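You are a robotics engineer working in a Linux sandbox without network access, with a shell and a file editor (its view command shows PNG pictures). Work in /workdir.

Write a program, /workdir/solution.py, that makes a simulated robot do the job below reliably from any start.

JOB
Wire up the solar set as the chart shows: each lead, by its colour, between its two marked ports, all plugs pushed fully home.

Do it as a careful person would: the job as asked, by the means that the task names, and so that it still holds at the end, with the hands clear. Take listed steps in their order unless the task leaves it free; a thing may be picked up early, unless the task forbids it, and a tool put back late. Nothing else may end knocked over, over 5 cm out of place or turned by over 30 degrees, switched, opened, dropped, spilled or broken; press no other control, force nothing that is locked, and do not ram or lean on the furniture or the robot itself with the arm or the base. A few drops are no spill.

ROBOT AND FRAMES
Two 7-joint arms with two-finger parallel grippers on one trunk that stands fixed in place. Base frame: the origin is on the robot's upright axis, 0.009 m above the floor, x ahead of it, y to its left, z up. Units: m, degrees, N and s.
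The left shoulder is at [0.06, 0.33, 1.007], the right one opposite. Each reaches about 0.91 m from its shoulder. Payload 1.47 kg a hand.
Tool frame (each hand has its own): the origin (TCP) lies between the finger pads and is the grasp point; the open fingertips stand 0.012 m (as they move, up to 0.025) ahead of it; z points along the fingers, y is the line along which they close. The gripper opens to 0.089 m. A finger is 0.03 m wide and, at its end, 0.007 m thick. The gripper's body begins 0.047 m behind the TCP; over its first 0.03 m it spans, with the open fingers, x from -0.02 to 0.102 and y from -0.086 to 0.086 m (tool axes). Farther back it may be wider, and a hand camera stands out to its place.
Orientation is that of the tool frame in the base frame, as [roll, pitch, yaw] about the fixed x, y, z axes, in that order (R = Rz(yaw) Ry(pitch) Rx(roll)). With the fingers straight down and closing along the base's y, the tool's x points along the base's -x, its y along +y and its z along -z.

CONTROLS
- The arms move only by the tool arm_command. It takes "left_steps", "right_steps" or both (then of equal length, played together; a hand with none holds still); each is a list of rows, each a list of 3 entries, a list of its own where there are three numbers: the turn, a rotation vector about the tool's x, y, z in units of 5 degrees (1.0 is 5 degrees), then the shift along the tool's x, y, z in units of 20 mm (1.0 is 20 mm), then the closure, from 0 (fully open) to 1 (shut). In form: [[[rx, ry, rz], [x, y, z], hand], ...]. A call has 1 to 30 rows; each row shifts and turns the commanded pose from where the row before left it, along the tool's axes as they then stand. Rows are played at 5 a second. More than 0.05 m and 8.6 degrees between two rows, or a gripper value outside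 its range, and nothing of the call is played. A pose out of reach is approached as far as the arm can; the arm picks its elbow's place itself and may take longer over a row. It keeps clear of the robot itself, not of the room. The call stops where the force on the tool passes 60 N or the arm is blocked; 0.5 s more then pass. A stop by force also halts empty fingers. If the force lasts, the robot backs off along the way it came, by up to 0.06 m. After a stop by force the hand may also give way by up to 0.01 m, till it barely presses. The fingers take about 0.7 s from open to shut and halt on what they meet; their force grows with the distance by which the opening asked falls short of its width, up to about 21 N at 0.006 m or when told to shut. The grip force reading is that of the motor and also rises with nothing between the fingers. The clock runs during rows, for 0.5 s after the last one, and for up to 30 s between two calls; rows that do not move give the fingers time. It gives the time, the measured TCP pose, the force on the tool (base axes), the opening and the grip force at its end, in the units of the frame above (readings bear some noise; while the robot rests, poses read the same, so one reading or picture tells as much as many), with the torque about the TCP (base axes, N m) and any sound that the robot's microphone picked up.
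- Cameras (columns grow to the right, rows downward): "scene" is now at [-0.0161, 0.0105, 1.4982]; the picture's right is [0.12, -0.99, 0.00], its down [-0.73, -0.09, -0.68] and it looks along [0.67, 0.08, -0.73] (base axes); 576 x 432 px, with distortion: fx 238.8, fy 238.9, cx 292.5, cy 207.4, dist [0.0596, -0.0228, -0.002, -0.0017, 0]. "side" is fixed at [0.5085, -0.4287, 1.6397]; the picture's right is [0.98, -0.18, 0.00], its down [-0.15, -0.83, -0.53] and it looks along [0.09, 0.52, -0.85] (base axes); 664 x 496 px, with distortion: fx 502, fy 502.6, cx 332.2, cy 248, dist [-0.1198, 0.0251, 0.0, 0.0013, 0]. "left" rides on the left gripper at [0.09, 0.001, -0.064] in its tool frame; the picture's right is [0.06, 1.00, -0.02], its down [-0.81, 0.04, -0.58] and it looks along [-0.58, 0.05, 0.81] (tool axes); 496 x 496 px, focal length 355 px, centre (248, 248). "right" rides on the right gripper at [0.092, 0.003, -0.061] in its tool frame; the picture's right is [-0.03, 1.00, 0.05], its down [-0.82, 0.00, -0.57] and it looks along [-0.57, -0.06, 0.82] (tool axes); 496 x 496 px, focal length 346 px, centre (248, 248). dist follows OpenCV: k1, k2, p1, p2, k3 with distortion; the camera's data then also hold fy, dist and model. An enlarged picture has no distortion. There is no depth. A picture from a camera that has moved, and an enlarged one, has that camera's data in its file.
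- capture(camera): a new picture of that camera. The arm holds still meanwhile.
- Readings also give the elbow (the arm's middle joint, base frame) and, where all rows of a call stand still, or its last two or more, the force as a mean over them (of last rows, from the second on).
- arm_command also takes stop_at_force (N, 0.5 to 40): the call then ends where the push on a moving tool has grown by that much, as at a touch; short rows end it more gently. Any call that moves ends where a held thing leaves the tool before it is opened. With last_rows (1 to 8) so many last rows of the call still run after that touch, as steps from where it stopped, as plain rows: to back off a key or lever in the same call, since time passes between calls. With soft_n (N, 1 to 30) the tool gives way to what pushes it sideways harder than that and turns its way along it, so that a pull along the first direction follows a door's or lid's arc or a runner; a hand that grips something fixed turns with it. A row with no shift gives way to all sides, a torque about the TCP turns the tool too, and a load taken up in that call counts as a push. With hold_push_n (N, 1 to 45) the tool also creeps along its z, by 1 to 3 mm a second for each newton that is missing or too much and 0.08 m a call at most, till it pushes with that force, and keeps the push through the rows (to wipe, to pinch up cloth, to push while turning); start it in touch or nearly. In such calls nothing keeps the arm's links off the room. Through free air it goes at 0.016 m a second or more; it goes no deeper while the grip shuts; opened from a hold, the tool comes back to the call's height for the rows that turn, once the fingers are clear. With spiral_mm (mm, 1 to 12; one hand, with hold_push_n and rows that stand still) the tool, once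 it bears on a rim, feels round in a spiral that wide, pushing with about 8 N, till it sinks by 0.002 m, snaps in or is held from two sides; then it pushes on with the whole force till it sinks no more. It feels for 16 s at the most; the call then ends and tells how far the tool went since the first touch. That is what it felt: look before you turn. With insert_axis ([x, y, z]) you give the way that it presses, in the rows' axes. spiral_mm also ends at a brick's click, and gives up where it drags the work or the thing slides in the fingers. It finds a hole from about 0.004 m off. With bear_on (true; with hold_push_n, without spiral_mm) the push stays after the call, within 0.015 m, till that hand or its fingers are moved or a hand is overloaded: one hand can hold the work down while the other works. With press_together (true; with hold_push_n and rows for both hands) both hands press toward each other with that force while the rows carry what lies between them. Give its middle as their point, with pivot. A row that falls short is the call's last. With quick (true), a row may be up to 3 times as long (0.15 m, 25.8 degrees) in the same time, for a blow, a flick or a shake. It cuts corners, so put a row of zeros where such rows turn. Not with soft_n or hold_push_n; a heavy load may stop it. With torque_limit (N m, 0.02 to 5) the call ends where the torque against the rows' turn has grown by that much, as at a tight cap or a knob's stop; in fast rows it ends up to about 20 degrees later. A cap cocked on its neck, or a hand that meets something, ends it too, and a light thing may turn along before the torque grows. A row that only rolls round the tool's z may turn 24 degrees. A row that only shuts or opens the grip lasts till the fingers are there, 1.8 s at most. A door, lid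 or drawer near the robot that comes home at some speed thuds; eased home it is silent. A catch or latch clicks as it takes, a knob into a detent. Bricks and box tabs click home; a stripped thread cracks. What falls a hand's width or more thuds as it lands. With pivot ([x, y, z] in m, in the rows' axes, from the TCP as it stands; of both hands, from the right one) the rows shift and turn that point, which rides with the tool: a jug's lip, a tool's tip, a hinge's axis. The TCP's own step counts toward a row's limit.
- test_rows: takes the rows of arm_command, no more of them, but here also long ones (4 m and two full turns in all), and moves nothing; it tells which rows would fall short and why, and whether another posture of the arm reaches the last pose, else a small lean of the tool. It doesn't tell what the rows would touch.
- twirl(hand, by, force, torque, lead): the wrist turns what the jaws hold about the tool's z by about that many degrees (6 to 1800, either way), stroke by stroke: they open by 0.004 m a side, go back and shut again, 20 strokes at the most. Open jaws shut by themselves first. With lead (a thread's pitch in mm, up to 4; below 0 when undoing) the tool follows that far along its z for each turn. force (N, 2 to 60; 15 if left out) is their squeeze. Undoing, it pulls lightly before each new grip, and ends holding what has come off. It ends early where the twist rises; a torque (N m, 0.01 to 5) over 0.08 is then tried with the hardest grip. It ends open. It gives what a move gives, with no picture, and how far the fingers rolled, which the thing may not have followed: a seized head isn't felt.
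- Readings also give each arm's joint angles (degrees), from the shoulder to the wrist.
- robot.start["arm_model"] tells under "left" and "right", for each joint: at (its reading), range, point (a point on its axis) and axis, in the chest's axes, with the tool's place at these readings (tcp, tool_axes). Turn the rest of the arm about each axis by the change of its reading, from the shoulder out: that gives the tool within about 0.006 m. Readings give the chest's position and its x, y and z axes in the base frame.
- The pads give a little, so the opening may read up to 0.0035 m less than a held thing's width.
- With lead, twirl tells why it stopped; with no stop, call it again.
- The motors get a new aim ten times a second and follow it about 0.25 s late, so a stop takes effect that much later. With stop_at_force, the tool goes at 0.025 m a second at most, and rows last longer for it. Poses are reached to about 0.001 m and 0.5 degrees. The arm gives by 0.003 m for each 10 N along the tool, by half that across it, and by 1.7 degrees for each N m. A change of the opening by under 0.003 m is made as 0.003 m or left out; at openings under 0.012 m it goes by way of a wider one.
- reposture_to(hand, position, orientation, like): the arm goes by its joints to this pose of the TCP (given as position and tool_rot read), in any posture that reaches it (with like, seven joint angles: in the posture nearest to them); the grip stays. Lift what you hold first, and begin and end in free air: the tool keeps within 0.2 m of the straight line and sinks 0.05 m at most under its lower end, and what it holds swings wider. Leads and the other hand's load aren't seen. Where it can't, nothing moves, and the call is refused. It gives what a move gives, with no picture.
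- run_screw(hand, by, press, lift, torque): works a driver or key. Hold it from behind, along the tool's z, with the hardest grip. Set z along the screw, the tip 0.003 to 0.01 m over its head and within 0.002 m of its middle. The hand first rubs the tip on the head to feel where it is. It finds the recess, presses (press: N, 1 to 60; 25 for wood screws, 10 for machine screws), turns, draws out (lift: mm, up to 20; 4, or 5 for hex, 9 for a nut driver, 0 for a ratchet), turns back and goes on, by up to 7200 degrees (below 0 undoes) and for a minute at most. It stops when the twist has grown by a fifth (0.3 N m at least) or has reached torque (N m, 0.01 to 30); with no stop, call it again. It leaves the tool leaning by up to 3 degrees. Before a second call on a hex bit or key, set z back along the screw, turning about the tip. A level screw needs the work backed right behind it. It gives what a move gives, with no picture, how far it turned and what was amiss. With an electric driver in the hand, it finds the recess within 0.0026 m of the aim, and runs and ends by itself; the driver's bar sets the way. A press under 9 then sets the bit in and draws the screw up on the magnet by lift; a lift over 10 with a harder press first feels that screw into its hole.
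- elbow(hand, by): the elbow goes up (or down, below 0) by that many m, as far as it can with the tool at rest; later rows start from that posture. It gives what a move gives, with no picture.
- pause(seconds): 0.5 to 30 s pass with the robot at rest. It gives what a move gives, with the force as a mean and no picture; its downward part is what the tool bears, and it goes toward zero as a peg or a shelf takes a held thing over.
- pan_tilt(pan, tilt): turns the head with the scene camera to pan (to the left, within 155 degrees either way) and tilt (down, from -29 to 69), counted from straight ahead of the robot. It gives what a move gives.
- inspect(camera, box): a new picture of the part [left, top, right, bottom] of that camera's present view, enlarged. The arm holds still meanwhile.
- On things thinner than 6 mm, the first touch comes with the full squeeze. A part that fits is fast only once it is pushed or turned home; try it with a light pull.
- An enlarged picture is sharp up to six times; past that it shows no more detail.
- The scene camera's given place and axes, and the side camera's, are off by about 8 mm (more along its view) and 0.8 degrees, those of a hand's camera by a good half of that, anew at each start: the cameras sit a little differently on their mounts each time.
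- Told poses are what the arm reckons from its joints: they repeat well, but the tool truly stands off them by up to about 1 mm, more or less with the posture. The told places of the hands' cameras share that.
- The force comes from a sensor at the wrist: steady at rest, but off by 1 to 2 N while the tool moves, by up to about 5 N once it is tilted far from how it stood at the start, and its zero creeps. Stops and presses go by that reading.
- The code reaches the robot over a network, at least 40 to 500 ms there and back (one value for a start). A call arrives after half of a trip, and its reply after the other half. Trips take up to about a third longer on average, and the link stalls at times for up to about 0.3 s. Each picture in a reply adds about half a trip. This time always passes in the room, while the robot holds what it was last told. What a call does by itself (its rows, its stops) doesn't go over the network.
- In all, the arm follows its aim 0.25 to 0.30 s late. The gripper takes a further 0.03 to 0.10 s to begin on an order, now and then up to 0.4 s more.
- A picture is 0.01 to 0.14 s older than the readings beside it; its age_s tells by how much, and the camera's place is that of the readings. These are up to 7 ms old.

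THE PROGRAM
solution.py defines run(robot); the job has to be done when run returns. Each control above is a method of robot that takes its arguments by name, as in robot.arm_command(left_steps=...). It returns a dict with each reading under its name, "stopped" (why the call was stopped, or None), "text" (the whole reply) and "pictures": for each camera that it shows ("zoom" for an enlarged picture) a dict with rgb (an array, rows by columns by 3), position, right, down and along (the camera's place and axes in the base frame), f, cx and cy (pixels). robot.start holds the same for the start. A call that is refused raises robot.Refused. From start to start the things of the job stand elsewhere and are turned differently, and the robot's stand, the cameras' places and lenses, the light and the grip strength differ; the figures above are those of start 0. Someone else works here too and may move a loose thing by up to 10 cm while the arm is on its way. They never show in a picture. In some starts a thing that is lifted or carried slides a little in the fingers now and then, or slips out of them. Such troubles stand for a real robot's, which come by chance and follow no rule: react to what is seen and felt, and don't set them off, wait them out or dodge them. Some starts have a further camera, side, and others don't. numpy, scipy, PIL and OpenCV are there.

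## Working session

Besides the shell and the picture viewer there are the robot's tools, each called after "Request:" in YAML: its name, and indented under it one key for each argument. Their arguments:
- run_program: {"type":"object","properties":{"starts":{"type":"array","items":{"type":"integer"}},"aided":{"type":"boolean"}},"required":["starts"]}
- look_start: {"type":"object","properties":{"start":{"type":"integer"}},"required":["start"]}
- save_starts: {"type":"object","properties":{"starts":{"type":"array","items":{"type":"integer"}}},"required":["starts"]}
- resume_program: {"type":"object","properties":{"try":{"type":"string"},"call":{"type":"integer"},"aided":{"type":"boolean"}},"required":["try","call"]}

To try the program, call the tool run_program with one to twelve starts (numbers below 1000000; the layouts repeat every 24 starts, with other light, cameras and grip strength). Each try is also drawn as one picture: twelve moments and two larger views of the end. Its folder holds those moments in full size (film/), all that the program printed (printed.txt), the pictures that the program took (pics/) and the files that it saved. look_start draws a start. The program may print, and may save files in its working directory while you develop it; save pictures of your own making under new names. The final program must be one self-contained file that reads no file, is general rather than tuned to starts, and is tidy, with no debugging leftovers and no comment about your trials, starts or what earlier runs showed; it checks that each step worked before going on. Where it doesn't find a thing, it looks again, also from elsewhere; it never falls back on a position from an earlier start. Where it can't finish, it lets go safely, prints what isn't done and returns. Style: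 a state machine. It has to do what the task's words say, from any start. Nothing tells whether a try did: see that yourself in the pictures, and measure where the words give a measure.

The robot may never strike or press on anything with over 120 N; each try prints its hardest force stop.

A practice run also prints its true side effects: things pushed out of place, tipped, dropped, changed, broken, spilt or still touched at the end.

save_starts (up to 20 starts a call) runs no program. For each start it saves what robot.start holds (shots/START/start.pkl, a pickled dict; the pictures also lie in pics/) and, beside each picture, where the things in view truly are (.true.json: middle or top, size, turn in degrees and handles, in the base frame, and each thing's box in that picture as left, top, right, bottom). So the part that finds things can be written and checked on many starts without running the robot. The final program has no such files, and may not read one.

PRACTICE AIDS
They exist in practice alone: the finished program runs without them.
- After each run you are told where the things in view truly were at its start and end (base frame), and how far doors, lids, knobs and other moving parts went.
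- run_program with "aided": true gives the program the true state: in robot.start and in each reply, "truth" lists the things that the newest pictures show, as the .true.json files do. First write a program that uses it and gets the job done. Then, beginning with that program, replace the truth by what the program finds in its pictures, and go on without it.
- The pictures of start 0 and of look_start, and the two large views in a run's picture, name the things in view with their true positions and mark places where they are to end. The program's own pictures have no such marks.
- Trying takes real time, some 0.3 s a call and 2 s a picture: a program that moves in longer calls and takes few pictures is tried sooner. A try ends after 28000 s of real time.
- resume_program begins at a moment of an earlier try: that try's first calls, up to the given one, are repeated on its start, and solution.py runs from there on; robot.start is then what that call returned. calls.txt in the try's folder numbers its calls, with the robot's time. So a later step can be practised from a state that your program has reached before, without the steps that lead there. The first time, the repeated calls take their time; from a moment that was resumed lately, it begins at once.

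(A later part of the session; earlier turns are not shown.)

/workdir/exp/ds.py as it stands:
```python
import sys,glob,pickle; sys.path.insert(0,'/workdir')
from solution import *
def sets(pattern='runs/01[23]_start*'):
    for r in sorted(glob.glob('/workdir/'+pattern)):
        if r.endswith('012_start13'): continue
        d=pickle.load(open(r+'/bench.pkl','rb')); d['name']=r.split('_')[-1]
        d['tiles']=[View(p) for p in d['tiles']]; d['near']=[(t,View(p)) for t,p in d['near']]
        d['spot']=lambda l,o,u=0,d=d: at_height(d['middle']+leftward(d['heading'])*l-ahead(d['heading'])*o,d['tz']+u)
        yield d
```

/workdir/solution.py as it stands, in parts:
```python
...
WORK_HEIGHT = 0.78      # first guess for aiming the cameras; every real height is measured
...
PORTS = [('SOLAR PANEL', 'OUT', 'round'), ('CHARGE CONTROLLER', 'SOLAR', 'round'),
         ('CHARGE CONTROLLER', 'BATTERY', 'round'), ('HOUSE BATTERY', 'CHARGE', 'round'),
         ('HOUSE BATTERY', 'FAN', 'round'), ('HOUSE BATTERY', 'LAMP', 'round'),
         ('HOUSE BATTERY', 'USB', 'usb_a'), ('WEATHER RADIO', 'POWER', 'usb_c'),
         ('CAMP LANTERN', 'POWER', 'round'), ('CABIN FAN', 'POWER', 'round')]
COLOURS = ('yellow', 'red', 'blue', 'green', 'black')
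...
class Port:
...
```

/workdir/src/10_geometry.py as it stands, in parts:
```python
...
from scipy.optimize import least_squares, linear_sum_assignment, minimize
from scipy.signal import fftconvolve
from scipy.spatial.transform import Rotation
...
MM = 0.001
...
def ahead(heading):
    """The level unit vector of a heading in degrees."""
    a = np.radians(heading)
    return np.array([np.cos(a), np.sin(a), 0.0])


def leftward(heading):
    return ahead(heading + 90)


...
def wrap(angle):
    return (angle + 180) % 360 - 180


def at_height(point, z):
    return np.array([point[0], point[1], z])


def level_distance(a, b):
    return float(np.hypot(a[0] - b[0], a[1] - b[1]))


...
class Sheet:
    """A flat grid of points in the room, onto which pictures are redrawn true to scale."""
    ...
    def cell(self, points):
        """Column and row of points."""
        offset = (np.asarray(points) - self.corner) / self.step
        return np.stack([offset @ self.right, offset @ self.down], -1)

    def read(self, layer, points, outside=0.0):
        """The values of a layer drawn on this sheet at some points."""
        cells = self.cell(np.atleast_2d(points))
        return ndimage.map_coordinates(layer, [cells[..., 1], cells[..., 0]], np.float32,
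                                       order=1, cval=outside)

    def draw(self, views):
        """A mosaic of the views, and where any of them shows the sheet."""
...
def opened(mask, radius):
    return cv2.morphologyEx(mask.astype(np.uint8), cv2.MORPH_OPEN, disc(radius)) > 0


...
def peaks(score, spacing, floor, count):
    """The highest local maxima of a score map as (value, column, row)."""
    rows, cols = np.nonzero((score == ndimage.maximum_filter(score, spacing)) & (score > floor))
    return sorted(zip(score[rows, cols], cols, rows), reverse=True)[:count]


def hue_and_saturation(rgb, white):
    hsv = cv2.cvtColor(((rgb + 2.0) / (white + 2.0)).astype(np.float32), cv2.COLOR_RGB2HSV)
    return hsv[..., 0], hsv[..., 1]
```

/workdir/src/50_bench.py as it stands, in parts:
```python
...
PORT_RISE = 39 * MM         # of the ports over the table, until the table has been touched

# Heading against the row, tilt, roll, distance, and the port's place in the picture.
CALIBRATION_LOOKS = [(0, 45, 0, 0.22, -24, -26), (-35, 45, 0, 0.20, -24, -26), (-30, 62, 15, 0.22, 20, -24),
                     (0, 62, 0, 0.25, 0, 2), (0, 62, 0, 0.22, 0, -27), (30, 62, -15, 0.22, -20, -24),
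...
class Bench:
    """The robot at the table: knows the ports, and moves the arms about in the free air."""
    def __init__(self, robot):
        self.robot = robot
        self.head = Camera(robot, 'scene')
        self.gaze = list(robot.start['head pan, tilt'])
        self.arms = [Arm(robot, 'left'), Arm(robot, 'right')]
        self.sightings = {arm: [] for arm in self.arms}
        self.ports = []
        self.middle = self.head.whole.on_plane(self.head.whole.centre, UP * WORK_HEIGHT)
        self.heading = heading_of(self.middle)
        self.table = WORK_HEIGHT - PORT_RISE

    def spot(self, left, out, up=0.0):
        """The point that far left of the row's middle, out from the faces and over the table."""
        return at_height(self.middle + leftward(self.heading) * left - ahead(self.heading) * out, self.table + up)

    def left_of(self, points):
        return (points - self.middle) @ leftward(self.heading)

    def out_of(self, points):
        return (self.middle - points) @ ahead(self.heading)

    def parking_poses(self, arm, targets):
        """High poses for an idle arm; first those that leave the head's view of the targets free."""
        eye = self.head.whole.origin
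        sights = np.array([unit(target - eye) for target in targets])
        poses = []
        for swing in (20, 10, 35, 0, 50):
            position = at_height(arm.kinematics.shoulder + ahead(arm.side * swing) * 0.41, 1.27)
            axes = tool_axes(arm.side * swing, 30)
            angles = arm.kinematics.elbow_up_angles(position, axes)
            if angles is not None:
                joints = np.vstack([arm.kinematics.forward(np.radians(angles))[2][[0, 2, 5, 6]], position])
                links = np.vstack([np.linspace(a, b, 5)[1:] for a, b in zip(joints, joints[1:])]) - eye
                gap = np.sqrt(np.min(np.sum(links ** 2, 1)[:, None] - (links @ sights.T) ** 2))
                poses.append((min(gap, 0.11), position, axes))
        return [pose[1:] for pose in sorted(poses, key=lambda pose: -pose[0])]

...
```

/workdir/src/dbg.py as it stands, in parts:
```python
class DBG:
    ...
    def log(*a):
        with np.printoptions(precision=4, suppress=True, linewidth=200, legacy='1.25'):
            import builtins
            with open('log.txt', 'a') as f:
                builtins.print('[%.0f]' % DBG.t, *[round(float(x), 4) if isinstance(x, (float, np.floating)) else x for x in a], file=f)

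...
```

View /workdir/v/a1.png

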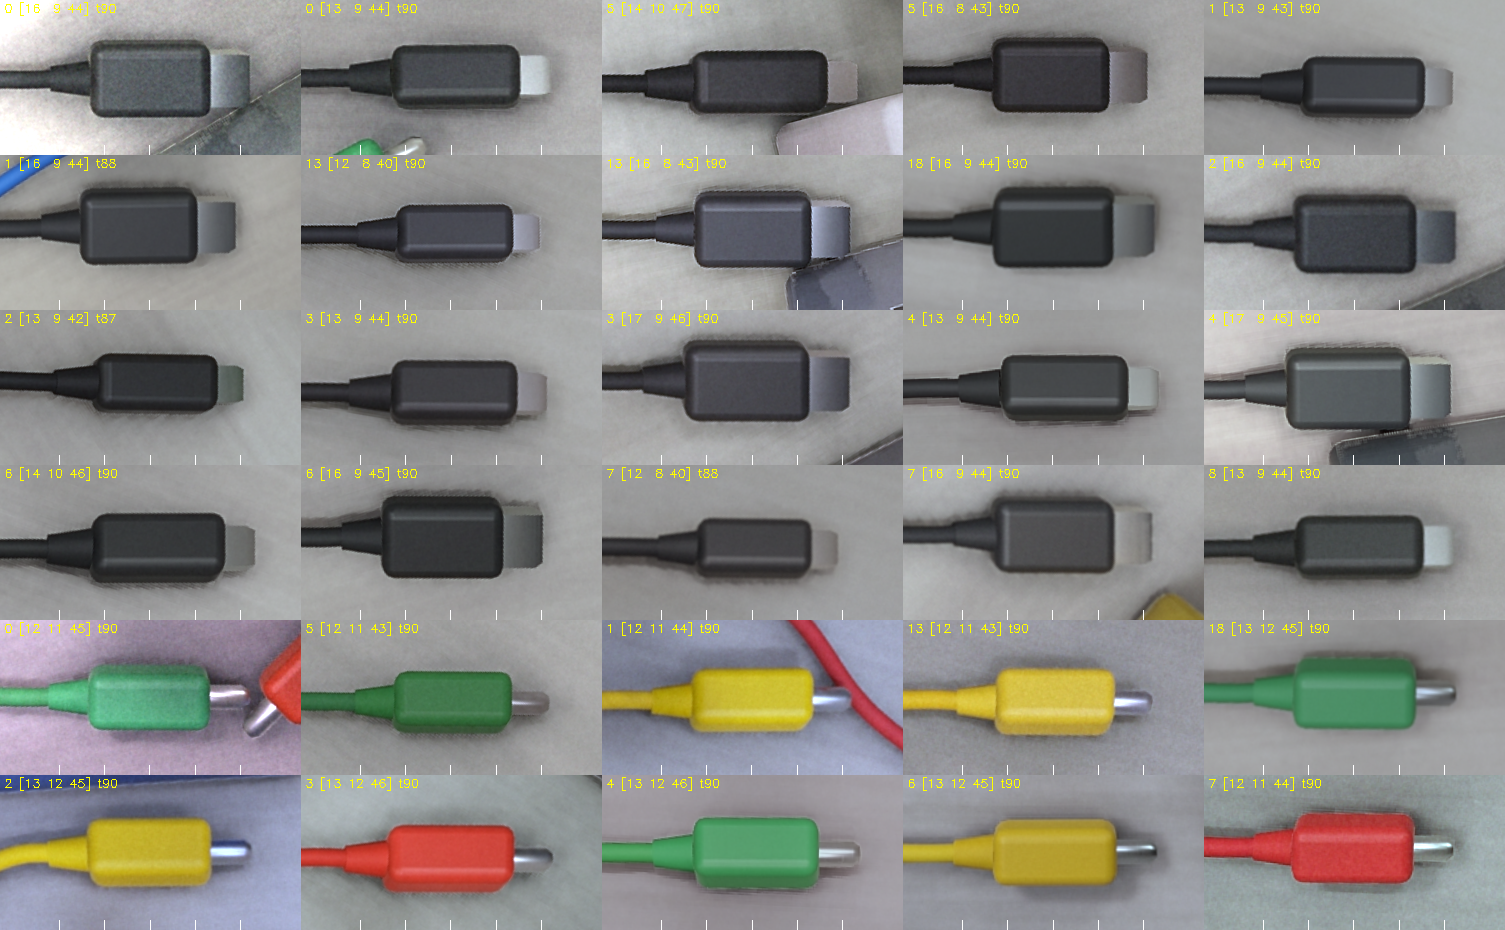

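```bash
cd /workdir && cat > src/40_leads.py <<'EOF'


# ---------------------------------------------------------------- finding the leads

HUES = {'red': (-45, 24), 'yellow': (24, 85), 'green': (85, 182), 'blue': (182, 275)}
BODY_LENGTH = 26 * MM
# Usual width and height of the body, and length of the metal tip, of each kind of plug.
PLUG_SIZES = {'round': (12.5 * MM, 11.5 * MM, 8.7 * MM), 'usb_a': (16.3 * MM, 9.0 * MM, 8.5 * MM),
              'usb_c': (13.2 * MM, 9.0 * MM, 6.5 * MM)}


@dataclass(eq=False)
class Plug:
    colour: str
    middle: np.ndarray      # of its body
    heading: float          # in which its tip points
    score: float
    width: float
    length: float = BODY_LENGTH

    @property
    def kind(self):
        if self.colour != 'black':
            return 'round'
        return 'usb_a' if self.width / self.length > 0.555 else 'usb_c'

    def point(self, along, left=0.0):
        return (self.middle + np.multiply.outer(along, ahead(self.heading))
                + np.multiply.outer(left, leftward(self.heading)))


def lead_layers(image, ground):
    """For each colour of lead, how surely (0 to 1) each pixel shows it against the ground."""
    hue, saturation = hue_and_saturation(image, ground)
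    brightness = ((image + 2) / (ground + 2)).max(-1)
    vivid = np.clip((saturation - 0.2) / 0.2, 0, 1) * np.clip((saturation * brightness - 0.1) / 0.08, 0, 1)
    layers = {colour: vivid * ((hue - low) % 360 < high - low) for colour, (low, high) in HUES.items()}
    layers['black'] = np.clip((0.68 - brightness) / 0.16, 0, 1) * (1 - vivid)
    return {colour: layer.astype(np.float32) for colour, layer in layers.items()}


def grid(alongs, lefts):
    return np.array(list(itertools.product(alongs, lefts))) * MM


def falling_edge(profile, places):
    """Where a profile falls most steeply."""
    fall = -np.gradient(profile)
    near = (np.abs(places - places[fall.argmax()]) < 1.0 * MM) & (fall >= 0.5 * fall.max())
    return float(np.average(places[near], weights=fall[near])) if fall.max() > 0 else float(places.mean())


class TopView:
    """The table redrawn from above at the height of the plugs' middles, with the leads marked."""

    def __init__(self, sheet, views, blind, on_table):
        self.sheet, self.eye = sheet, views[0].origin
        image, seen = sheet.draw(views)
        self.image = cv2.GaussianBlur(image, (0, 0), 0.7)
        self.visible = seen & ~blind
        self.layers = {colour: layer * self.visible for colour, layer in
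                       lead_layers(self.image, self.ground(self.visible & on_table)).items()}

    def ground(self, table):
        """The colour that each pixel would have without the leads."""
        usual = np.median(self.image[table], 0) if table.any() else np.median(self.image, (0, 1))
        skip = max(int(3 * MM / self.sheet.step), 1)
        coarse = np.where(self.visible[..., None], self.image, usual)[::skip, ::skip]
        coarse = cv2.copyMakeBorder(np.uint8(coarse), 12, 12, 12, 12, cv2.BORDER_REFLECT)
        return cv2.resize(cv2.medianBlur(coarse, 23)[12:-12, 12:-12].astype(np.float32), self.sheet.shape[::-1])

    def smear(self, point, direction, height):
        """How much wider a thing of this height looks in that direction, seen at a slant."""
        sight = point - self.eye
        return 0.7 * height * np.abs(direction @ sight / sight[2])

    def plugs(self, colour):
        """The loose plugs of one colour, the surest first."""
        layer, step = self.layers[colour], self.sheet.step
        solid = cv2.GaussianBlur(layer, (0, 0), 4.5 * MM / step)
        found = [self.plug_at(colour, self.sheet.point(col, row))
                 for _, col, row in peaks(solid, int(12 * MM / step), 0.55, 12)]
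        plugs = []
        for plug in sorted(found, key=lambda plug: -plug.score):
            if plug.score > 0.55 and all(level_distance(plug.middle, other.middle) > 0.012 for other in plugs):
                plugs.append(self.sharpened(plug))
        return plugs

    def plug_at(self, colour, point):
        """The best fit near a point of a plug's outline: a body, bare around, with a boot behind."""
        plug = Plug(colour, point, 0.0, 0.0, 0.0)
        spare = 1.5 if colour == 'black' else 0
        for turns, shifts in ((np.arange(0, 360, 15), grid(range(-8, 9, 2), (-2, 0, 2))),
                              (np.arange(-12, 13, 3), grid((-1, 0, 1), (-1, 0, 1)))):
            middle, heading, plug.score = plug.middle, plug.heading, -9
            for angle in heading + turns:
                frame = np.array([ahead(angle), leftward(angle)])
                long, wide = self.smear(point, frame, 10) / 2
                parts = [(1.0, grid(np.linspace(-10 - long, 10 + long, 6), (-4 - wide, 0, 4 + wide))),
                         (-0.5, grid(range(-10, 11, 4), (-9 - wide - spare, 9 + wide + spare))),
                         (-0.4, grid((16.5 + long, 19 + long, 24 + long), (-4, 0, 4))),
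                         (-0.2, grid((-17 - long, -21 - long), (-6.5 - wide, 6.5 + wide))),
                         (0.35, grid((-16 - long, -19 - long, -22, -25, -28), (0,)))]
                middles = middle + shifts @ frame
                scores = sum(weight * self.sheet.read(self.layers[colour], middles[:, None] + spots @ frame).mean(1)
                             for weight, spots in parts) - 0.35
                if scores.max() > plug.score:
                    plug.middle, plug.heading, plug.score = middles[scores.argmax()], wrap(angle), float(scores.max())
        return plug

    def sharpened(self, plug):
        """The plug with its pose and size taken from the four edges of its body."""
        ink = self.layers[plug.colour]
        if plug.colour == 'black':
            ink = -np.log(self.image.mean(-1) + 5)
        across, along = np.arange(4, 13.5, 0.2) * MM, np.arange(10, 18, 0.2) * MM
        stations = np.arange(-9, 10, 3) * MM
        sides = np.array([[side * falling_edge(self.sheet.read(ink, plug.point(station, side * across)), across)
                           for side in (1, -1)] for station in stations])
        centres = sides.mean(1)
        slope = np.median([(centres[j] - centres[i]) / (stations[j] - stations[i])
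                           for i, j in itertools.combinations(range(len(stations)), 2) if j > i + 1])
        plug.middle = plug.point(0.0, np.median(centres - slope * stations))
        plug.heading += float(np.clip(np.degrees(slope), -10, 10))
        plug.width = np.median(sides[:, 0] - sides[:, 1]) - self.smear(plug.middle, leftward(plug.heading), 9 * MM)
        front, rear = (falling_edge(sum(self.sheet.read(ink, plug.point(way * along, left * MM))
                                        for left in (-4.8, -4, 4, 4.8)), along) for way in (1, -1))
        plug.middle = plug.point((front - rear) / 2)
        plug.length = float(np.clip(front + rear - self.smear(plug.middle, ahead(plug.heading), 9 * MM), 0.024, 0.030))
        return plug

    def cord(self, colour, within, start=None):
        """Points along one lead from end to end; it begins near `start` if that is given."""
        points = self.sheet.points[opened((self.layers[colour] > 0.5) & within, 1)]
        if len(points) < 50:
            return np.zeros((0, 3))
        cells = np.unique(np.round(points / 0.008), axis=0, return_inverse=True)[1].ravel()
        points = np.stack([np.bincount(cells, column) / np.bincount(cells) for column in points.T], 1)
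        gaps = np.linalg.norm(points[:, None] - points, axis=-1)
        pieces = csgraph.connected_components(gaps < 0.06, directed=False)[1]
        keep = pieces == np.bincount(pieces).argmax()
        points, gaps = points[keep], gaps[keep][:, keep]
        ways, steps = csgraph.shortest_path(gaps * (1 + gaps / 0.04), directed=False, return_predecessors=True)
        first = ways.max(1).argmax() if start is None else np.linalg.norm(points - start, axis=1).argmin()
        path = [ways[first].argmax()]
        while path[-1] != first:
            path.append(steps[first, path[-1]])
        line = points[path[::-1]]
        run = np.append(0, np.cumsum(np.linalg.norm(np.diff(line, axis=0), axis=1)))
        even = np.stack([np.interp(np.arange(0, run[-1], CORD_STEP), run, column) for column in line.T], 1)
        return ndimage.gaussian_filter1d(even, 1.2, axis=0, mode='nearest')
EOF
sed -i 's/^BODY_LENGTH = 26 \* MM/BODY_LENGTH = 26 * MM\nCORD_STEP = 5 * MM      # between the points of a traced cord/' src/40_leads.py
sed -i 's/^from scipy.signal import fftconvolve/from scipy.signal import fftconvolve\nfrom scipy.sparse import csgraph/' src/10_geometry.py
python3 - <<'EOF'
p='/workdir/src/50_bench.py'
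s=open(p).read()
s=s.replace('''    def parking_poses(self''','''    def device_boxes(self):
        """Each device's right and left side, front and height, in the row's measures."""
        for device, height in DEVICE_HEIGHTS.items():
            points = np.array([port.point for port in self.ports if port.device == device])
            lefts = self.left_of(points)
            yield lefts.min() - 0.036, lefts.max() + 0.036, self.out_of(points).mean(), height

    def on_table(self, points, margin=0.0):
        right, left, front = self.table_edges
        lefts = self.left_of(points)
        return (lefts > right + margin) & (lefts < left - margin) & (self.out_of(points) < front - margin)

    def top_view(self, views, middle, width, depth, step):
        sheet = Sheet(at_height(middle, self.table + 5 * MM), -leftward(self.heading), -ahead(self.heading),
                      width, depth, step)
        eye, blind = views[0].origin, np.zeros(sheet.shape, np.uint8)
        for right, left, front, height in self.device_boxes():
            top = min(height, eye[2] - self.table - 0.02)
            corners = np.array([self.spot(*corner) for corner in
                                itertools.product((right, left), (front + MM, -0.1), (0, top))])
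            shadow = eye + (corners - eye) * (sheet.corner[2] - eye[2]) / (corners[:, 2:] - eye[2])
            cv2.fillConvexPoly(blind, cv2.convexHull(np.int32(sheet.cell(shadow))), 1)
        return TopView(sheet, views, blind > 0, self.on_table(sheet.points))

    def parking_poses(self''')
s=s.replace('''        self.table = WORK_HEIGHT - PORT_RISE

''','''        self.table = WORK_HEIGHT - PORT_RISE
        self.table_edges = [-0.46, 0.47, 0.19]      # right, left and front, until they have been seen

''')
s=s.replace('''
# Heading against the row''','''DEVICE_HEIGHTS = {'SOLAR PANEL': 0.08, 'CHARGE CONTROLLER': 0.11, 'HOUSE BATTERY': 0.115,
                  'WEATHER RADIO': 0.19, 'CAMP LANTERN': 0.19, 'CABIN FAN': 0.19}

# Heading against the row''',1)
open(p,'w').write(s)
EOF
cat src/10*.py src/dbg.py src/[2-5]*.py exp/e2.py > solution.py
cat >> exp/ds.py <<'EOF'
def bench(d):
    b=Bench.__new__(Bench); b.ports=[Port(*P,p) for P,p in zip(PORTS,d['ports'])]; b.middle=d['middle']; b.heading=d['heading']; b.table=d['table']; b.table_edges=[-0.46,0.47,0.19]
    return b
PAL={'red':(255,0,0),'yellow':(255,255,0),'green':(0,255,0),'blue':(0,100,255),'black':(255,255,255)}
def show(tv):
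    return np.clip(sum(tv.layers[c][...,None]*np.array(PAL[c])*0.7 for c in PAL)+tv.image*0.25*tv.visible[...,None],0,255).astype(np.uint8).copy()
EOF
cat > exp/tv.py <<'EOF'
import sys,time; sys.path.insert(0,'/workdir/exp')
from ds import *
ims=[];E=[];N=[];K=[];KN=[]
for d in sets():
    b=bench(d); t0=time.process_time()
    tv=b.top_view(d['tiles'],b.spot(0,0.11),1.16,0.32,1*MM)
    im=show(tv)
    for c in COLOURS:
        T=[t for t in d['truth'] if t['name']==c+' plug']
        P=tv.plugs(c)
        for t in T:
            m=[p for p in P if level_distance(p.middle,t['centre'])<0.012]
            if not m: print('miss',d['name'],c,b.out_of(np.array(t['centre'])).round(3)); continue
            p=m[0]; P.remove(p); e=p.middle-t['centre']; h=t['yaw']+90
            E.append([e@ahead(h)*1000,e@leftward(h)*1000,wrap(p.heading-h),p.score])
            if c=='black': K.append((round(t['size'][0]*1000),round(p.width/p.length,2)))
            cv2.arrowedLine(im,np.int32(tv.sheet.cell(p.middle)),np.int32(tv.sheet.cell(p.point(0.03))),(255,0,255),1)
        for p in P: print('false',d['name'],c,p.score,b.left_of(p.middle),b.out_of(p.middle))
        cv2.polylines(im,[np.int32(tv.sheet.cell(tv.cord(c,b.on_table(tv.sheet.points))))],False,(0,255,255),1)
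    ims.append(cv2.resize(im,None,fx=.7,fy=.7,interpolation=cv2.INTER_AREA)); t1=time.process_time()
    for t,v in d['near']:
        c=np.array(t['centre']); tv=b.top_view([v],c,0.14,0.14,0.35*MM)
        m=[p for p in tv.plugs(t['name'].split()[0]) if level_distance(p.middle,c)<0.012]
        if not m: print('near miss',d['name'],t['name']); continue
        p=m[0]; e=p.middle-c; h=t['yaw']+90
        N.append([e@ahead(h)*1000,e@leftward(h)*1000,wrap(p.heading-h),p.score,p.width*1000-t['size'][0]*1000,p.length/t['size'][2]])
        if p.colour=='black': KN.append((round(t['size'][0]*1000),round(p.width/p.length,2)))
np.set_printoptions(precision=2,suppress=True,legacy='1.25')
print(t1-t0,time.process_time()-t1)
for A in (E,N): print(len(A)); print(np.percentile(A,[0,5,50,95,100],axis=0))
print(sorted(K)); print(sorted(KN))
ims=ims[:8]
cv2.imwrite('v/a1.png',np.vstack([np.hstack(ims[i:i+2]) for i in range(0,len(ims),2)])[...,::-1])
EOF
python3 exp/tv.py
```

```text
false start0 black 0.6367521286010742 -0.47518245457978797 0.219986041702402
false start5 black 0.7089172601699829 -0.46381899691008577 0.2302338126850879
false start5 black 0.6754258871078491 -0.4748673780125624 0.21940167827523382
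false start1 black 0.7517935037612915 -0.4762264267325835 0.2140101927400616
false start13 black 0.6107087135314941 -0.46326174540947523 0.23874140105808228
false start13 black 0.5681893825531006 -0.19024736491393443 0.23241963679930508
false start13 black 0.5500539541244507 0.0436485158948616 0.2304513417781236
false start18 black 0.7971510887145996 -0.18877882115778824 0.23046618858618517
false start2 black 0.7793594598770142 -0.4714406374461352 0.22555879163316597
false start2 black 0.5644201040267944 0.13991216104248866 -0.027468547922557485
false start3 yellow 0.831025242805481 0.07589674824624659 0.239223855020973
false start3 black 0.7128305435180664 -0.474805377685046 0.2421014458201927
false start4 black 0.6912190914154053 -0.4759022920437333 0.21547335081753596
false start6 black 0.6976121664047241 -0.4748450116019778 0.21963700066151812
false start7 yellow 0.8507063388824463 -0.410178861789164 0.229302902775403
false start7 yellow 0.6739329099655151 -0.39312368258857777 0.2514864368541895
false start7 blue 0.5662747621536255 0.48596034637172353 0.20391969486538716
false start7 black 0.6796718835830688 -0.4764563926124284 0.2131423551203416
false start7 black 0.5596601963043213 -0.28866512362381286 0.1159856346868526
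0.4992930100000006 0.6136196389999995
110
[[-3.73 -2.52 -6.23  0.71]
 [-2.58 -1.73 -2.44  0.89]
 [ 0.12  0.06 -0.16  0.99]
 [ 2.89  2.18  1.86  1.  ]
 [ 7.27  3.25 15.    1.  ]]
103
[[-2.34 -1.67 -1.66  0.79 -1.9   0.57]
 [-1.44 -1.22 -0.8   0.94 -1.36  0.58]
 [-0.01 -0.08 -0.03  1.   -0.02  0.6 ]
 [ 2.42  1.38  0.54  1.    1.11  0.63]
 [ 6.33  1.69  2.48  1.    1.48  0.68]]
[(12, 0.39), (12, 0.42), (12, 0.44), (13, 0.43), (13, 0.44), (13, 0.44), (13, 0.44), (13, 0.45), (13, 0.47), (14, 0.48), (14, 0.54), (16, 0.46), (16, 0.48), (16, 0.49), (16, 0.53), (16, 0.54), (16, 0.57), (16, 0.59), (16, 0.59), (17, 0.3), (17, 0.52), (17, 0.58)]
[(12, 0.44), (12, 0.45), (13, 0.43), (13, 0.43), (13, 0.44), (13, 0.44), (13, 0.44), (13, 0.44), (14, 0.45), (14, 0.45), (16, 0.5), (16, 0.5), (16, 0.57), (16, 0.57), (16, 0.58), (16, 0.59), (16, 0.59), (16, 0.59), (17, 0.57), (17, 0.59), (17, 0.6)]ValueError: ndarray is not C-contiguous
Exception ignored in: 'scipy.sparse.csgraph._shortest_path._floyd_warshall'
Traceback (most recent call last):
  File "/workdir/solution.py", line 890, in cord
    ways, steps = csgraph.shortest_path(gaps * (1 + gaps / 0.04), directed=False, return_predecessors=True)
ValueError: ndarray is not C-contiguous
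ValueError: ndarray is not C-contiguous
Exception ignored in: 'scipy.sparse.csgraph._shortest_path._floyd_warshall'
Traceback (most recent call last):
  File "/workdir/solution.py", line 890, in cord
    ways, steps = csgraph.shortest_path(gaps * (1 + gaps / 0.04), directed=False, return_predecessors=True)
ValueError: ndarray is not C-contiguous
ValueError: ndarray is not C-contiguous
Exception ignored in: 'scipy.sparse.csgraph._shortest_path._floyd_warshall'
Traceback (most recent call last):
  File "/workdir/solution.py", line 890, in cord
    ways, steps = csgraph.shortest_path(gaps * (1 + gaps / 0.04), directed=False, return_predecessors=True)
ValueError: ndarray is not C-contiguous
ValueError: ndarray is not C-contiguous
Exception ignored in: 'scipy.sparse.csgraph._shortest_path._floyd_warshall'
Traceback (most recent call last):
  File "/workdir/solution.py", line 890, in cord
    ways, steps = csgraph.shortest_path(gaps * (1 + gaps / 0.04), directed=False, return_predecessors=True)
ValueError: ndarray is not C-contiguous
ValueError: ndarray is not C-contiguous
Exception ignored in: 'scipy.sparse.csgraph._shortest_path._floyd_warshall'
Traceback (most recent call last):
  File "/workdir/solution.py", line 890, in cord
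    ways, steps = csgraph.shortest_path(gaps * (1 + gaps / 0.04), directed=False, return_predecessors=True)
ValueError: ndarray is not C-contiguous
ValueError: ndarray is not C-contiguous
Exception ignored in: 'scipy.sparse.csgraph._shortest_path._floyd_warshall'
Traceback (most recent call last):
  File "/workdir/solution.py", line 890, in cord
    ways, steps = csgraph.shortest_path(gaps * (1 + gaps / 0.04), directed=False, return_predecessors=True)
ValueError: ndarray is not C-contiguous
ValueError: ndarray is not C-contiguous
Exception ignored in: 'scipy.sparse.csgraph._shortest_path._floyd_warshall'
Traceback (most recent call last):
  File "/workdir/solution.py", line 890, in cord
    ways, steps = csgraph.shortest_path(gaps * (1 + gaps / 0.04), directed=False, return_predecessors=True)
ValueError: ndarray is not C-contiguous
ValueError: ndarray is not C-contiguous
Exception ignored in: 'scipy.sparse.csgraph._shortest_path._floyd_warshall'
Traceback (most recent call last):
  File "/workdir/solution.py", line 890, in cord
    ways, steps = csgraph.shortest_path(gaps * (1 + gaps / 0.04), directed=False, return_predecessors=True)
ValueError: ndarray is not C-contiguous
ValueError: ndarray is not C-contiguous
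Exception ignored in: 'scipy.sparse.csgraph._shortest_path._floyd_warshall'
Traceback (most recent call last):
  File "/workdir/solution.py", line 890, in cord
    ways, steps = csgraph.shortest_path(gaps * (1 + gaps / 0.04), directed=False, return_predecessors=True)
ValueError: ndarray is not C-contiguous
ValueError: ndarray is not C-contiguous
Exception ignored in: 'scipy.sparse.csgraph._shortest_path._floyd_warshall'
Traceback (most recent call last):
  File "/workdir/solution.py", line 890, in cord
    ways, steps = csgraph.shortest_path(gaps * (1 + gaps / 0.04), directed=False, return_predecessors=True)
ValueError: ndarray is not C-contiguous
ValueError: ndarray is not C-contiguous
Exception ignored in: 'scipy.sparse.csgraph._shortest_path._floyd_warshall'
Traceback (most recent call last):
  File "/workdir/solution.py", line 890, in cord
    ways, steps = csgraph.shortest_path(gaps * (1 + gaps / 0.04), directed=False, return_predecessors=True)
ValueError: ndarray is not C-contiguous
ValueError: ndarray is not C-contiguous
Exception ignored in: 'scipy.sparse.csgraph._shortest_path._floyd_warshall'
Traceback (most recent call last):
  File "/workdir/solution.py", line 890, in cord
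    ways, steps = csgraph.shortest_path(gaps * (1 + gaps / 0.04), directed=False, return_predecessors=True)
ValueError: ndarray is not C-contiguous
ValueError: ndarray is not C-contiguous
Exception ignored in: 'scipy.sparse.csgraph._shortest_path._floyd_warshall'
Traceback (most recent call last):
  File "/workdir/solution.py", line 890, in cord
    ways, steps = csgraph.shortest_path(gaps * (1 + gaps / 0.04), directed=False, return_predecessors=True)
ValueError: ndarray is not C-contiguous
ValueError: ndarray is not C-contiguous
Exception ignored in: 'scipy.sparse.csgraph._shortest_path._floyd_warshall'
Traceback (most recent call last):
  File "/workdir/solution.py", line 890, in cord
    ways, steps = csgraph.shortest_path(gaps * (1 + gaps / 0.04), directed=False, return_predecessors=True)
ValueError: ndarray is not C-contiguous
ValueError: ndarray is not C-contiguous
Exception ignored in: 'scipy.sparse.csgraph._shortest_path._floyd_warshall'
Traceback (most recent call last):
  File "/workdir/solution.py", line 890, in cord
    ways, steps = csgraph.shortest_path(gaps * (1 + gaps / 0.04), directed=False, return_predecessors=True)
ValueError: ndarray is not C-contiguous
ValueError: ndarray is not C-contiguous
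Exception ignored in: 'scipy.sparse.csgraph._shortest_path._floyd_warshall'
Traceback (most recent call last):
  File "/workdir/solution.py", line 890, in cord
    ways, steps = csgraph.shortest_path(gaps * (1 + gaps / 0.04), directed=False, return_predecessors=True)
ValueError: ndarray is not C-contiguous
ValueError: ndarray is not C-contiguous
Exception ignored in: 'scipy.sparse.csgraph._shortest_path._floyd_warshall'
Traceback (most recent call last):
  File "/workdir/solution.py", line 890, in cord
    ways, steps = csgraph.shortest_path(gaps * (1 + gaps / 0.04), directed=False, return_predecessors=True)
ValueError: ndarray is not C-contiguous
ValueError: ndarray is not C-contiguous
Exception ignored in: 'scipy.sparse.csgraph._shortest_path._floyd_warshall'
Traceback (most recent call last):
  File "/workdir/solution.py", line 890, in cord
    ways, steps = csgraph.shortest_path(gaps * (1 + gaps / 0.04), directed=False, return_predecessors=True)
ValueError: ndarray is not C-contiguous
ValueError: ndarray is not C-contiguous
Exception ignored in: 'scipy.sparse.csgraph._shortest_path._floyd_warshall'
Traceback (most recent call last):
  File "/workdir/solution.py", line 890, in cord
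    ways, steps = csgraph.shortest_path(gaps * (1 + gaps / 0.04), directed=False, return_predecessors=True)
ValueError: ndarray is not C-contiguous
ValueError: ndarray is not C-contiguous
Exception ignored in: 'scipy.sparse.csgraph._shortest_path._floyd_warshall'
Traceback (most recent call last):
  File "/workdir/solution.py", line 890, in cord
    ways, steps = csgraph.shortest_path(gaps * (1 + gaps / 0.04), directed=False, return_predecessors=True)
ValueError: ndarray is not C-contiguous
ValueError: ndarray is not C-contiguous
Exception ignored in: 'scipy.sparse.csgraph._shortest_path._floyd_warshall'
Traceback (most recent call last):
  File "/workdir/solution.py", line 890, in cord
    ways, steps = csgraph.shortest_path(gaps * (1 + gaps / 0.04), directed=False, return_predecessors=True)
ValueError: ndarray is not C-contiguous
ValueError: ndarray is not C-contiguous
Exception ignored in: 'scipy.sparse.csgraph._shortest_path._floyd_warshall'
Traceback (most recent call last):
  File "/workdir/solution.py", line 890, in cord
    ways, steps = csgraph.shortest_path(gaps * (1 + gaps / 0.04), directed=False, return_predecessors=True)
ValueError: ndarray is not C-contiguous
ValueError: ndarray is not C-contiguous
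Exception ignored in: 'scipy.sparse.csgraph._shortest_path._floyd_warshall'
Traceback (most recent call last):
  File "/workdir/solution.py", line 890, in cord
    ways, steps = csgraph.shortest_path(gaps * (1 + gaps / 0.04), directed=False, return_predecessors=True)
ValueError: ndarray is not C-contiguous
ValueError: ndarray is not C-contiguous
Exception ignored in: 'scipy.sparse.csgraph._shortest_path._floyd_warshall'
Traceback (most recent call last):
  File "/workdir/solution.py", line 890, in cord
    ways, steps = csgraph.shortest_path(gaps * (1 + gaps / 0.04), directed=False, return_predecessors=True)
ValueError: ndarray is not C-contiguous
ValueError: ndarray is not C-contiguous
Exception ignored in: 'scipy.sparse.csgraph._shortest_path._floyd_warshall'
Traceback (most recent call last):
  File "/workdir/solution.py", line 890, in cord
    ways, steps = csgraph.shortest_path(gaps * (1 + gaps / 0.04), directed=False, return_predecessors=True)
ValueError: ndarray is not C-contiguous
ValueError: ndarray is not C-contiguous
Exception ignored in: 'scipy.sparse.csgraph._shortest_path._floyd_warshall'
Traceback (most recent call last):
  File "/workdir/solution.py", line 890, in cord
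    ways, steps = csgraph.shortest_path(gaps * (1 + gaps / 0.04), directed=False, return_predecessors=True)
ValueError: ndarray is not C-contiguous
ValueError: ndarray is not C-contiguous
Exception ignored in: 'scipy.sparse.csgraph._shortest_path._floyd_warshall'
Traceback (most recent call last):
  File "/workdir/solution.py", line 890, in cord
    ways, steps = csgraph.shortest_path(gaps * (1 + gaps / 0.04), directed=False, return_predecessors=True)
ValueError: ndarray is not C-contiguous
ValueError: ndarray is not C-contiguous
Exception ignored in: 'scipy.sparse.csgraph._shortest_path._floyd_warshall'
Traceback (most recent call last):
  File "/workdir/solution.py", line 890, in cord
    ways, steps = csgraph.shortest_path(gaps * (1 + gaps / 0.04), directed=False, return_predecessors=True)
ValueError: ndarray is not C-contiguous
ValueError: ndarray is not C-contiguous
Exception ignored in: 'scipy.sparse.csgraph._shortest_path._floyd_warshall'
Traceback (most recent call last):
  File "/workdir/solution.py", line 890, in cord
    ways, steps = csgraph.shortest_path(gaps * (1 + gaps / 0.04), directed=False, return_predecessors=True)
ValueError: ndarray is not C-contiguous
ValueError: ndarray is not C-contiguous
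Exception ignored in: 'scipy.sparse.csgraph._shortest_path._floyd_warshall'
Traceback (most recent call last):
  File "/workdir/solution.py", line 890, in cord
    ways, steps = csgraph.shortest_path(gaps * (1 + gaps / 0.04), directed=False, return_predecessors=True)
ValueError: ndarray is not C-contiguous
ValueError: ndarray is not C-contiguous
Exception ignored in: 'scipy.sparse.csgraph._shortest_path._floyd_warshall'
Traceback (most recent call last):
  File "/workdir/solution.py", line 890, in cord
    ways, steps = csgraph.shortest_path(gaps * (1 + gaps / 0.04), directed=False, return_predecessors=True)
ValueError: ndarray is not C-contiguous
ValueError: ndarray is not C-contiguous
Exception ignored in: 'scipy.sparse.csgraph._shortest_path._floyd_warshall'
Traceback (most recent call last):
  File "/workdir/solution.py", line 890, in cord
    ways, steps = csgraph.shortest_path(gaps * (1 + gaps / 0.04), directed=False, return_predecessors=True)
ValueError: ndarray is not C-contiguous
ValueError: ndarray is not C-contiguous
Exception ignored in: 'scipy.sparse.csgraph._shortest_path._floyd_warshall'
Traceback (most recent call last):
  File "/workdir/solution.py", line 890, in cord
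    ways, steps = csgraph.shortest_path(gaps * (1 + gaps / 0.04), directed=False, return_predecessors=True)
ValueError: ndarray is not C-contiguous
ValueError: ndarray is not C-contiguous
Exception ignored in: 'scipy.sparse.csgraph._shortest_path._floyd_warshall'
Traceback (most recent call last):
  File "/workdir/solution.py", line 890, in cord
    ways, steps = csgraph.shortest_path(gaps * (1 + gaps / 0.04), directed=False, return_predecessors=True)
ValueError: ndarray is not C-contiguous
ValueError: ndarray is not C-contiguous
Exception ignored in: 'scipy.sparse.csgraph._shortest_path._floyd_warshall'
Traceback (most recent call last):
  File "/workdir/solution.py", line 890, in cord
    ways, steps = csgraph.shortest_path(gaps * (1 + gaps / 0.04), directed=False, return_predecessors=True)
ValueError: ndarray is not C-contiguous
ValueError: ndarray is not C-contiguous
Exception ignored in: 'scipy.sparse.csgraph._shortest_path._floyd_warshall'
Traceback (most recent call last):
  File "/workdir/solution.py", line 890, in cord
    ways, steps = csgraph.shortest_path(gaps * (1 + gaps / 0.04), directed=False, return_predecessors=True)
ValueError: ndarray is not C-contiguous
ValueError: ndarray is not C-contiguous
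Exception ignored in: 'scipy.sparse.csgraph._shortest_path._floyd_warshall'
Traceback (most recent call last):
  File "/workdir/solution.py", line 890, in cord
    ways, steps = csgraph.shortest_path(gaps * (1 + gaps / 0.04), directed=False, return_predecessors=True)
ValueError: ndarray is not C-contiguous
ValueError: ndarray is not C-contiguous
Exception ignored in: 'scipy.sparse.csgraph._shortest_path._floyd_warshall'
Traceback (most recent call last):
  File "/workdir/solution.py", line 890, in cord
    ways, steps = csgraph.shortest_path(gaps * (1 + gaps / 0.04), directed=False, return_predecessors=True)
ValueError: ndarray is not C-contiguous
ValueError: ndarray is not C-contiguous
Exception ignored in: 'scipy.sparse.csgraph._shortest_path._floyd_warshall'
Traceback (most recent call last):
  File "/workdir/solution.py", line 890, in cord
    ways, steps = csgraph.shortest_path(gaps * (1 + gaps / 0.04), directed=False, return_predecessors=True)
ValueError: ndarray is not C-contiguous
ValueError: ndarray is not C-contiguous
Exception ignored in: 'scipy.sparse.csgraph._shortest_path._floyd_warshall'
Traceback (most recent call last):
  File "/workdir/solution.py", line 890, in cord
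    ways, steps = csgraph.shortest_path(gaps * (1 + gaps / 0.04), directed=False, return_predecessors=True)
ValueError: ndarray is not C-contiguous
ValueError: ndarray is not C-contiguous
Exception ignored in: 'scipy.sparse.csgraph._shortest_path._floyd_warshall'
Traceback (most recent call last):
  File "/workdir/solution.py", line 890, in cord
    ways, steps = csgraph.shortest_path(gaps * (1 + gaps / 0.04), directed=False, return_predecessors=True)
ValueError: ndarray is not C-contiguous
ValueError: ndarray is not C-contiguous
Exception ignored in: 'scipy.sparse.csgraph._shortest_path._floyd_warshall'
Traceback (most recent call last):
  File "/workdir/solution.py", line 890, in cord
    ways, steps = csgraph.shortest_path(gaps * (1 + gaps / 0.04), directed=False, return_predecessors=True)
ValueError: ndarray is not C-contiguous
ValueError: ndarray is not C-contiguous
Exception ignored in: 'scipy.sparse.csgraph._shortest_path._floyd_warshall'
Traceback (most recent call last):
  File "/workdir/solution.py", line 890, in cord
    ways, steps = csgraph.shortest_path(gaps * (1 + gaps / 0.04), directed=False, return_predecessors=True)
ValueError: ndarray is not C-contiguous
ValueError: ndarray is not C-contiguous
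Exception ignored in: 'scipy.sparse.csgraph._shortest_path._floyd_warshall'
Traceback (most recent call last):
  File "/workdir/solution.py", line 890, in cord
    ways, steps = csgraph.shortest_path(gaps * (1 + gaps / 0.04), directed=False, return_predecessors=True)
ValueError: ndarray is not C-contiguous
ValueError: ndarray is not C-contiguous
Exception ignored in: 'scipy.sparse.csgraph._shortest_path._floyd_warshall'
Traceback (most recent call last):
  File "/workdir/solution.py", line 890, in cord
    ways, steps = csgraph.shortest_path(gaps * (1 + gaps / 0.04), directed=False, return_predecessors=True)
ValueError: ndarray is not C-contiguous
ValueError: ndarray is not C-contiguous
Exception ignored in: 'scipy.sparse.csgraph._shortest_path._floyd_warshall'
Traceback (most recent call last):
  File "/workdir/solution.py", line 890, in cord
    ways, steps = csgraph.shortest_path(gaps * (1 + gaps / 0.04), directed=False, return_predecessors=True)
ValueError: ndarray is not C-contiguous
ValueError: ndarray is not C-contiguous
Exception ignored in: 'scipy.sparse.csgraph._shortest_path._floyd_warshall'
Traceback (most recent call last):
  File "/workdir/solution.py", line 890, in cord
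    ways, steps = csgraph.shortest_path(gaps * (1 + gaps / 0.04), directed=False, return_predecessors=True)
ValueError: ndarray is not C-contiguous
ValueError: ndarray is not C-contiguous
Exception ignored in: 'scipy.sparse.csgraph._shortest_path._floyd_warshall'
Traceback (most recent call last):
  File "/workdir/solution.py", line 890, in cord
    ways, steps = csgraph.shortest_path(gaps * (1 + gaps / 0.04), directed=False, return_predecessors=True)
ValueError: ndarray is not C-contiguous
ValueError: ndarray is not C-contiguous
Exception ignored in: 'scipy.sparse.csgraph._shortest_path._floyd_warshall'
Traceback (most recent call last):
  File "/workdir/solution.py", line 890, in cord
    ways, steps = csgraph.shortest_path(gaps * (1 + gaps / 0.04), directed=False, return_predecessors=True)
ValueError: ndarray is not C-contiguous
ValueError: ndarray is not C-contiguous
Exception ignored in: 'scipy.sparse.csgraph._shortest_path._floyd_warshall'
Traceback (most recent call last):
  File "/workdir/solution.py", line 890, in cord
    ways, steps = csgraph.shortest_path(gaps * (1 + gaps / 0.04), directed=False, return_predecessors=True)
ValueError: ndarray is not C-contiguous
ValueError: ndarray is not C-contiguous
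Exception ignored in: 'scipy.sparse.csgraph._shortest_path._floyd_warshall'
Traceback (most recent call last):
  File "/workdir/solution.py", line 890, in cord
    ways, steps = csgraph.shortest_path(gaps * (1 + gaps / 0.04), directed=False, return_predecessors=True)
ValueError: ndarray is not C-contiguous
ValueError: ndarray is not C-contiguous
Exception ignored in: 'scipy.sparse.csgraph._shortest_path._floyd_warshall'
Traceback (most recent call last):
  File "/workdir/solution.py", line 890, in cord
    ways, steps = csgraph.shortest_path(gaps * (1 + gaps / 0.04), directed=False, return_predecessors=True)
ValueError: ndarray is not C-contiguous
ValueError: ndarray is not C-contiguous
Exception ignored in: 'scipy.sparse.csgraph._shortest_path._floyd_warshall'
Traceback (most recent call last):
  File "/workdir/solution.py", line 890, in cord
    ways, steps = csgraph.shortest_path(gaps * (1 + gaps / 0.04), directed=False, return_predecessors=True)
ValueError: ndarray is not C-contiguous
ValueError: ndarray is not C-contiguous
Exception ignored in: 'scipy.sparse.csgraph._shortest_path._floyd_warshall'
Traceback (most recent call last):
  File "/workdir/solution.py", line 890, in cord
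    ways, steps = csgraph.shortest_path(gaps * (1 + gaps / 0.04), directed=False, return_predecessors=True)
ValueError: ndarray is not C-contiguous
ValueError: ndarray is not C-contiguous
Exception ignored in: 'scipy.sparse.csgraph._shortest_path._floyd_warshall'
Traceback (most recent call last):
  File "/workdir/solution.py", line 890, in cord
    ways, steps = csgraph.shortest_path(gaps * (1 + gaps / 0.04), directed=False, return_predecessors=True)
ValueError: ndarray is not C-contiguous
```

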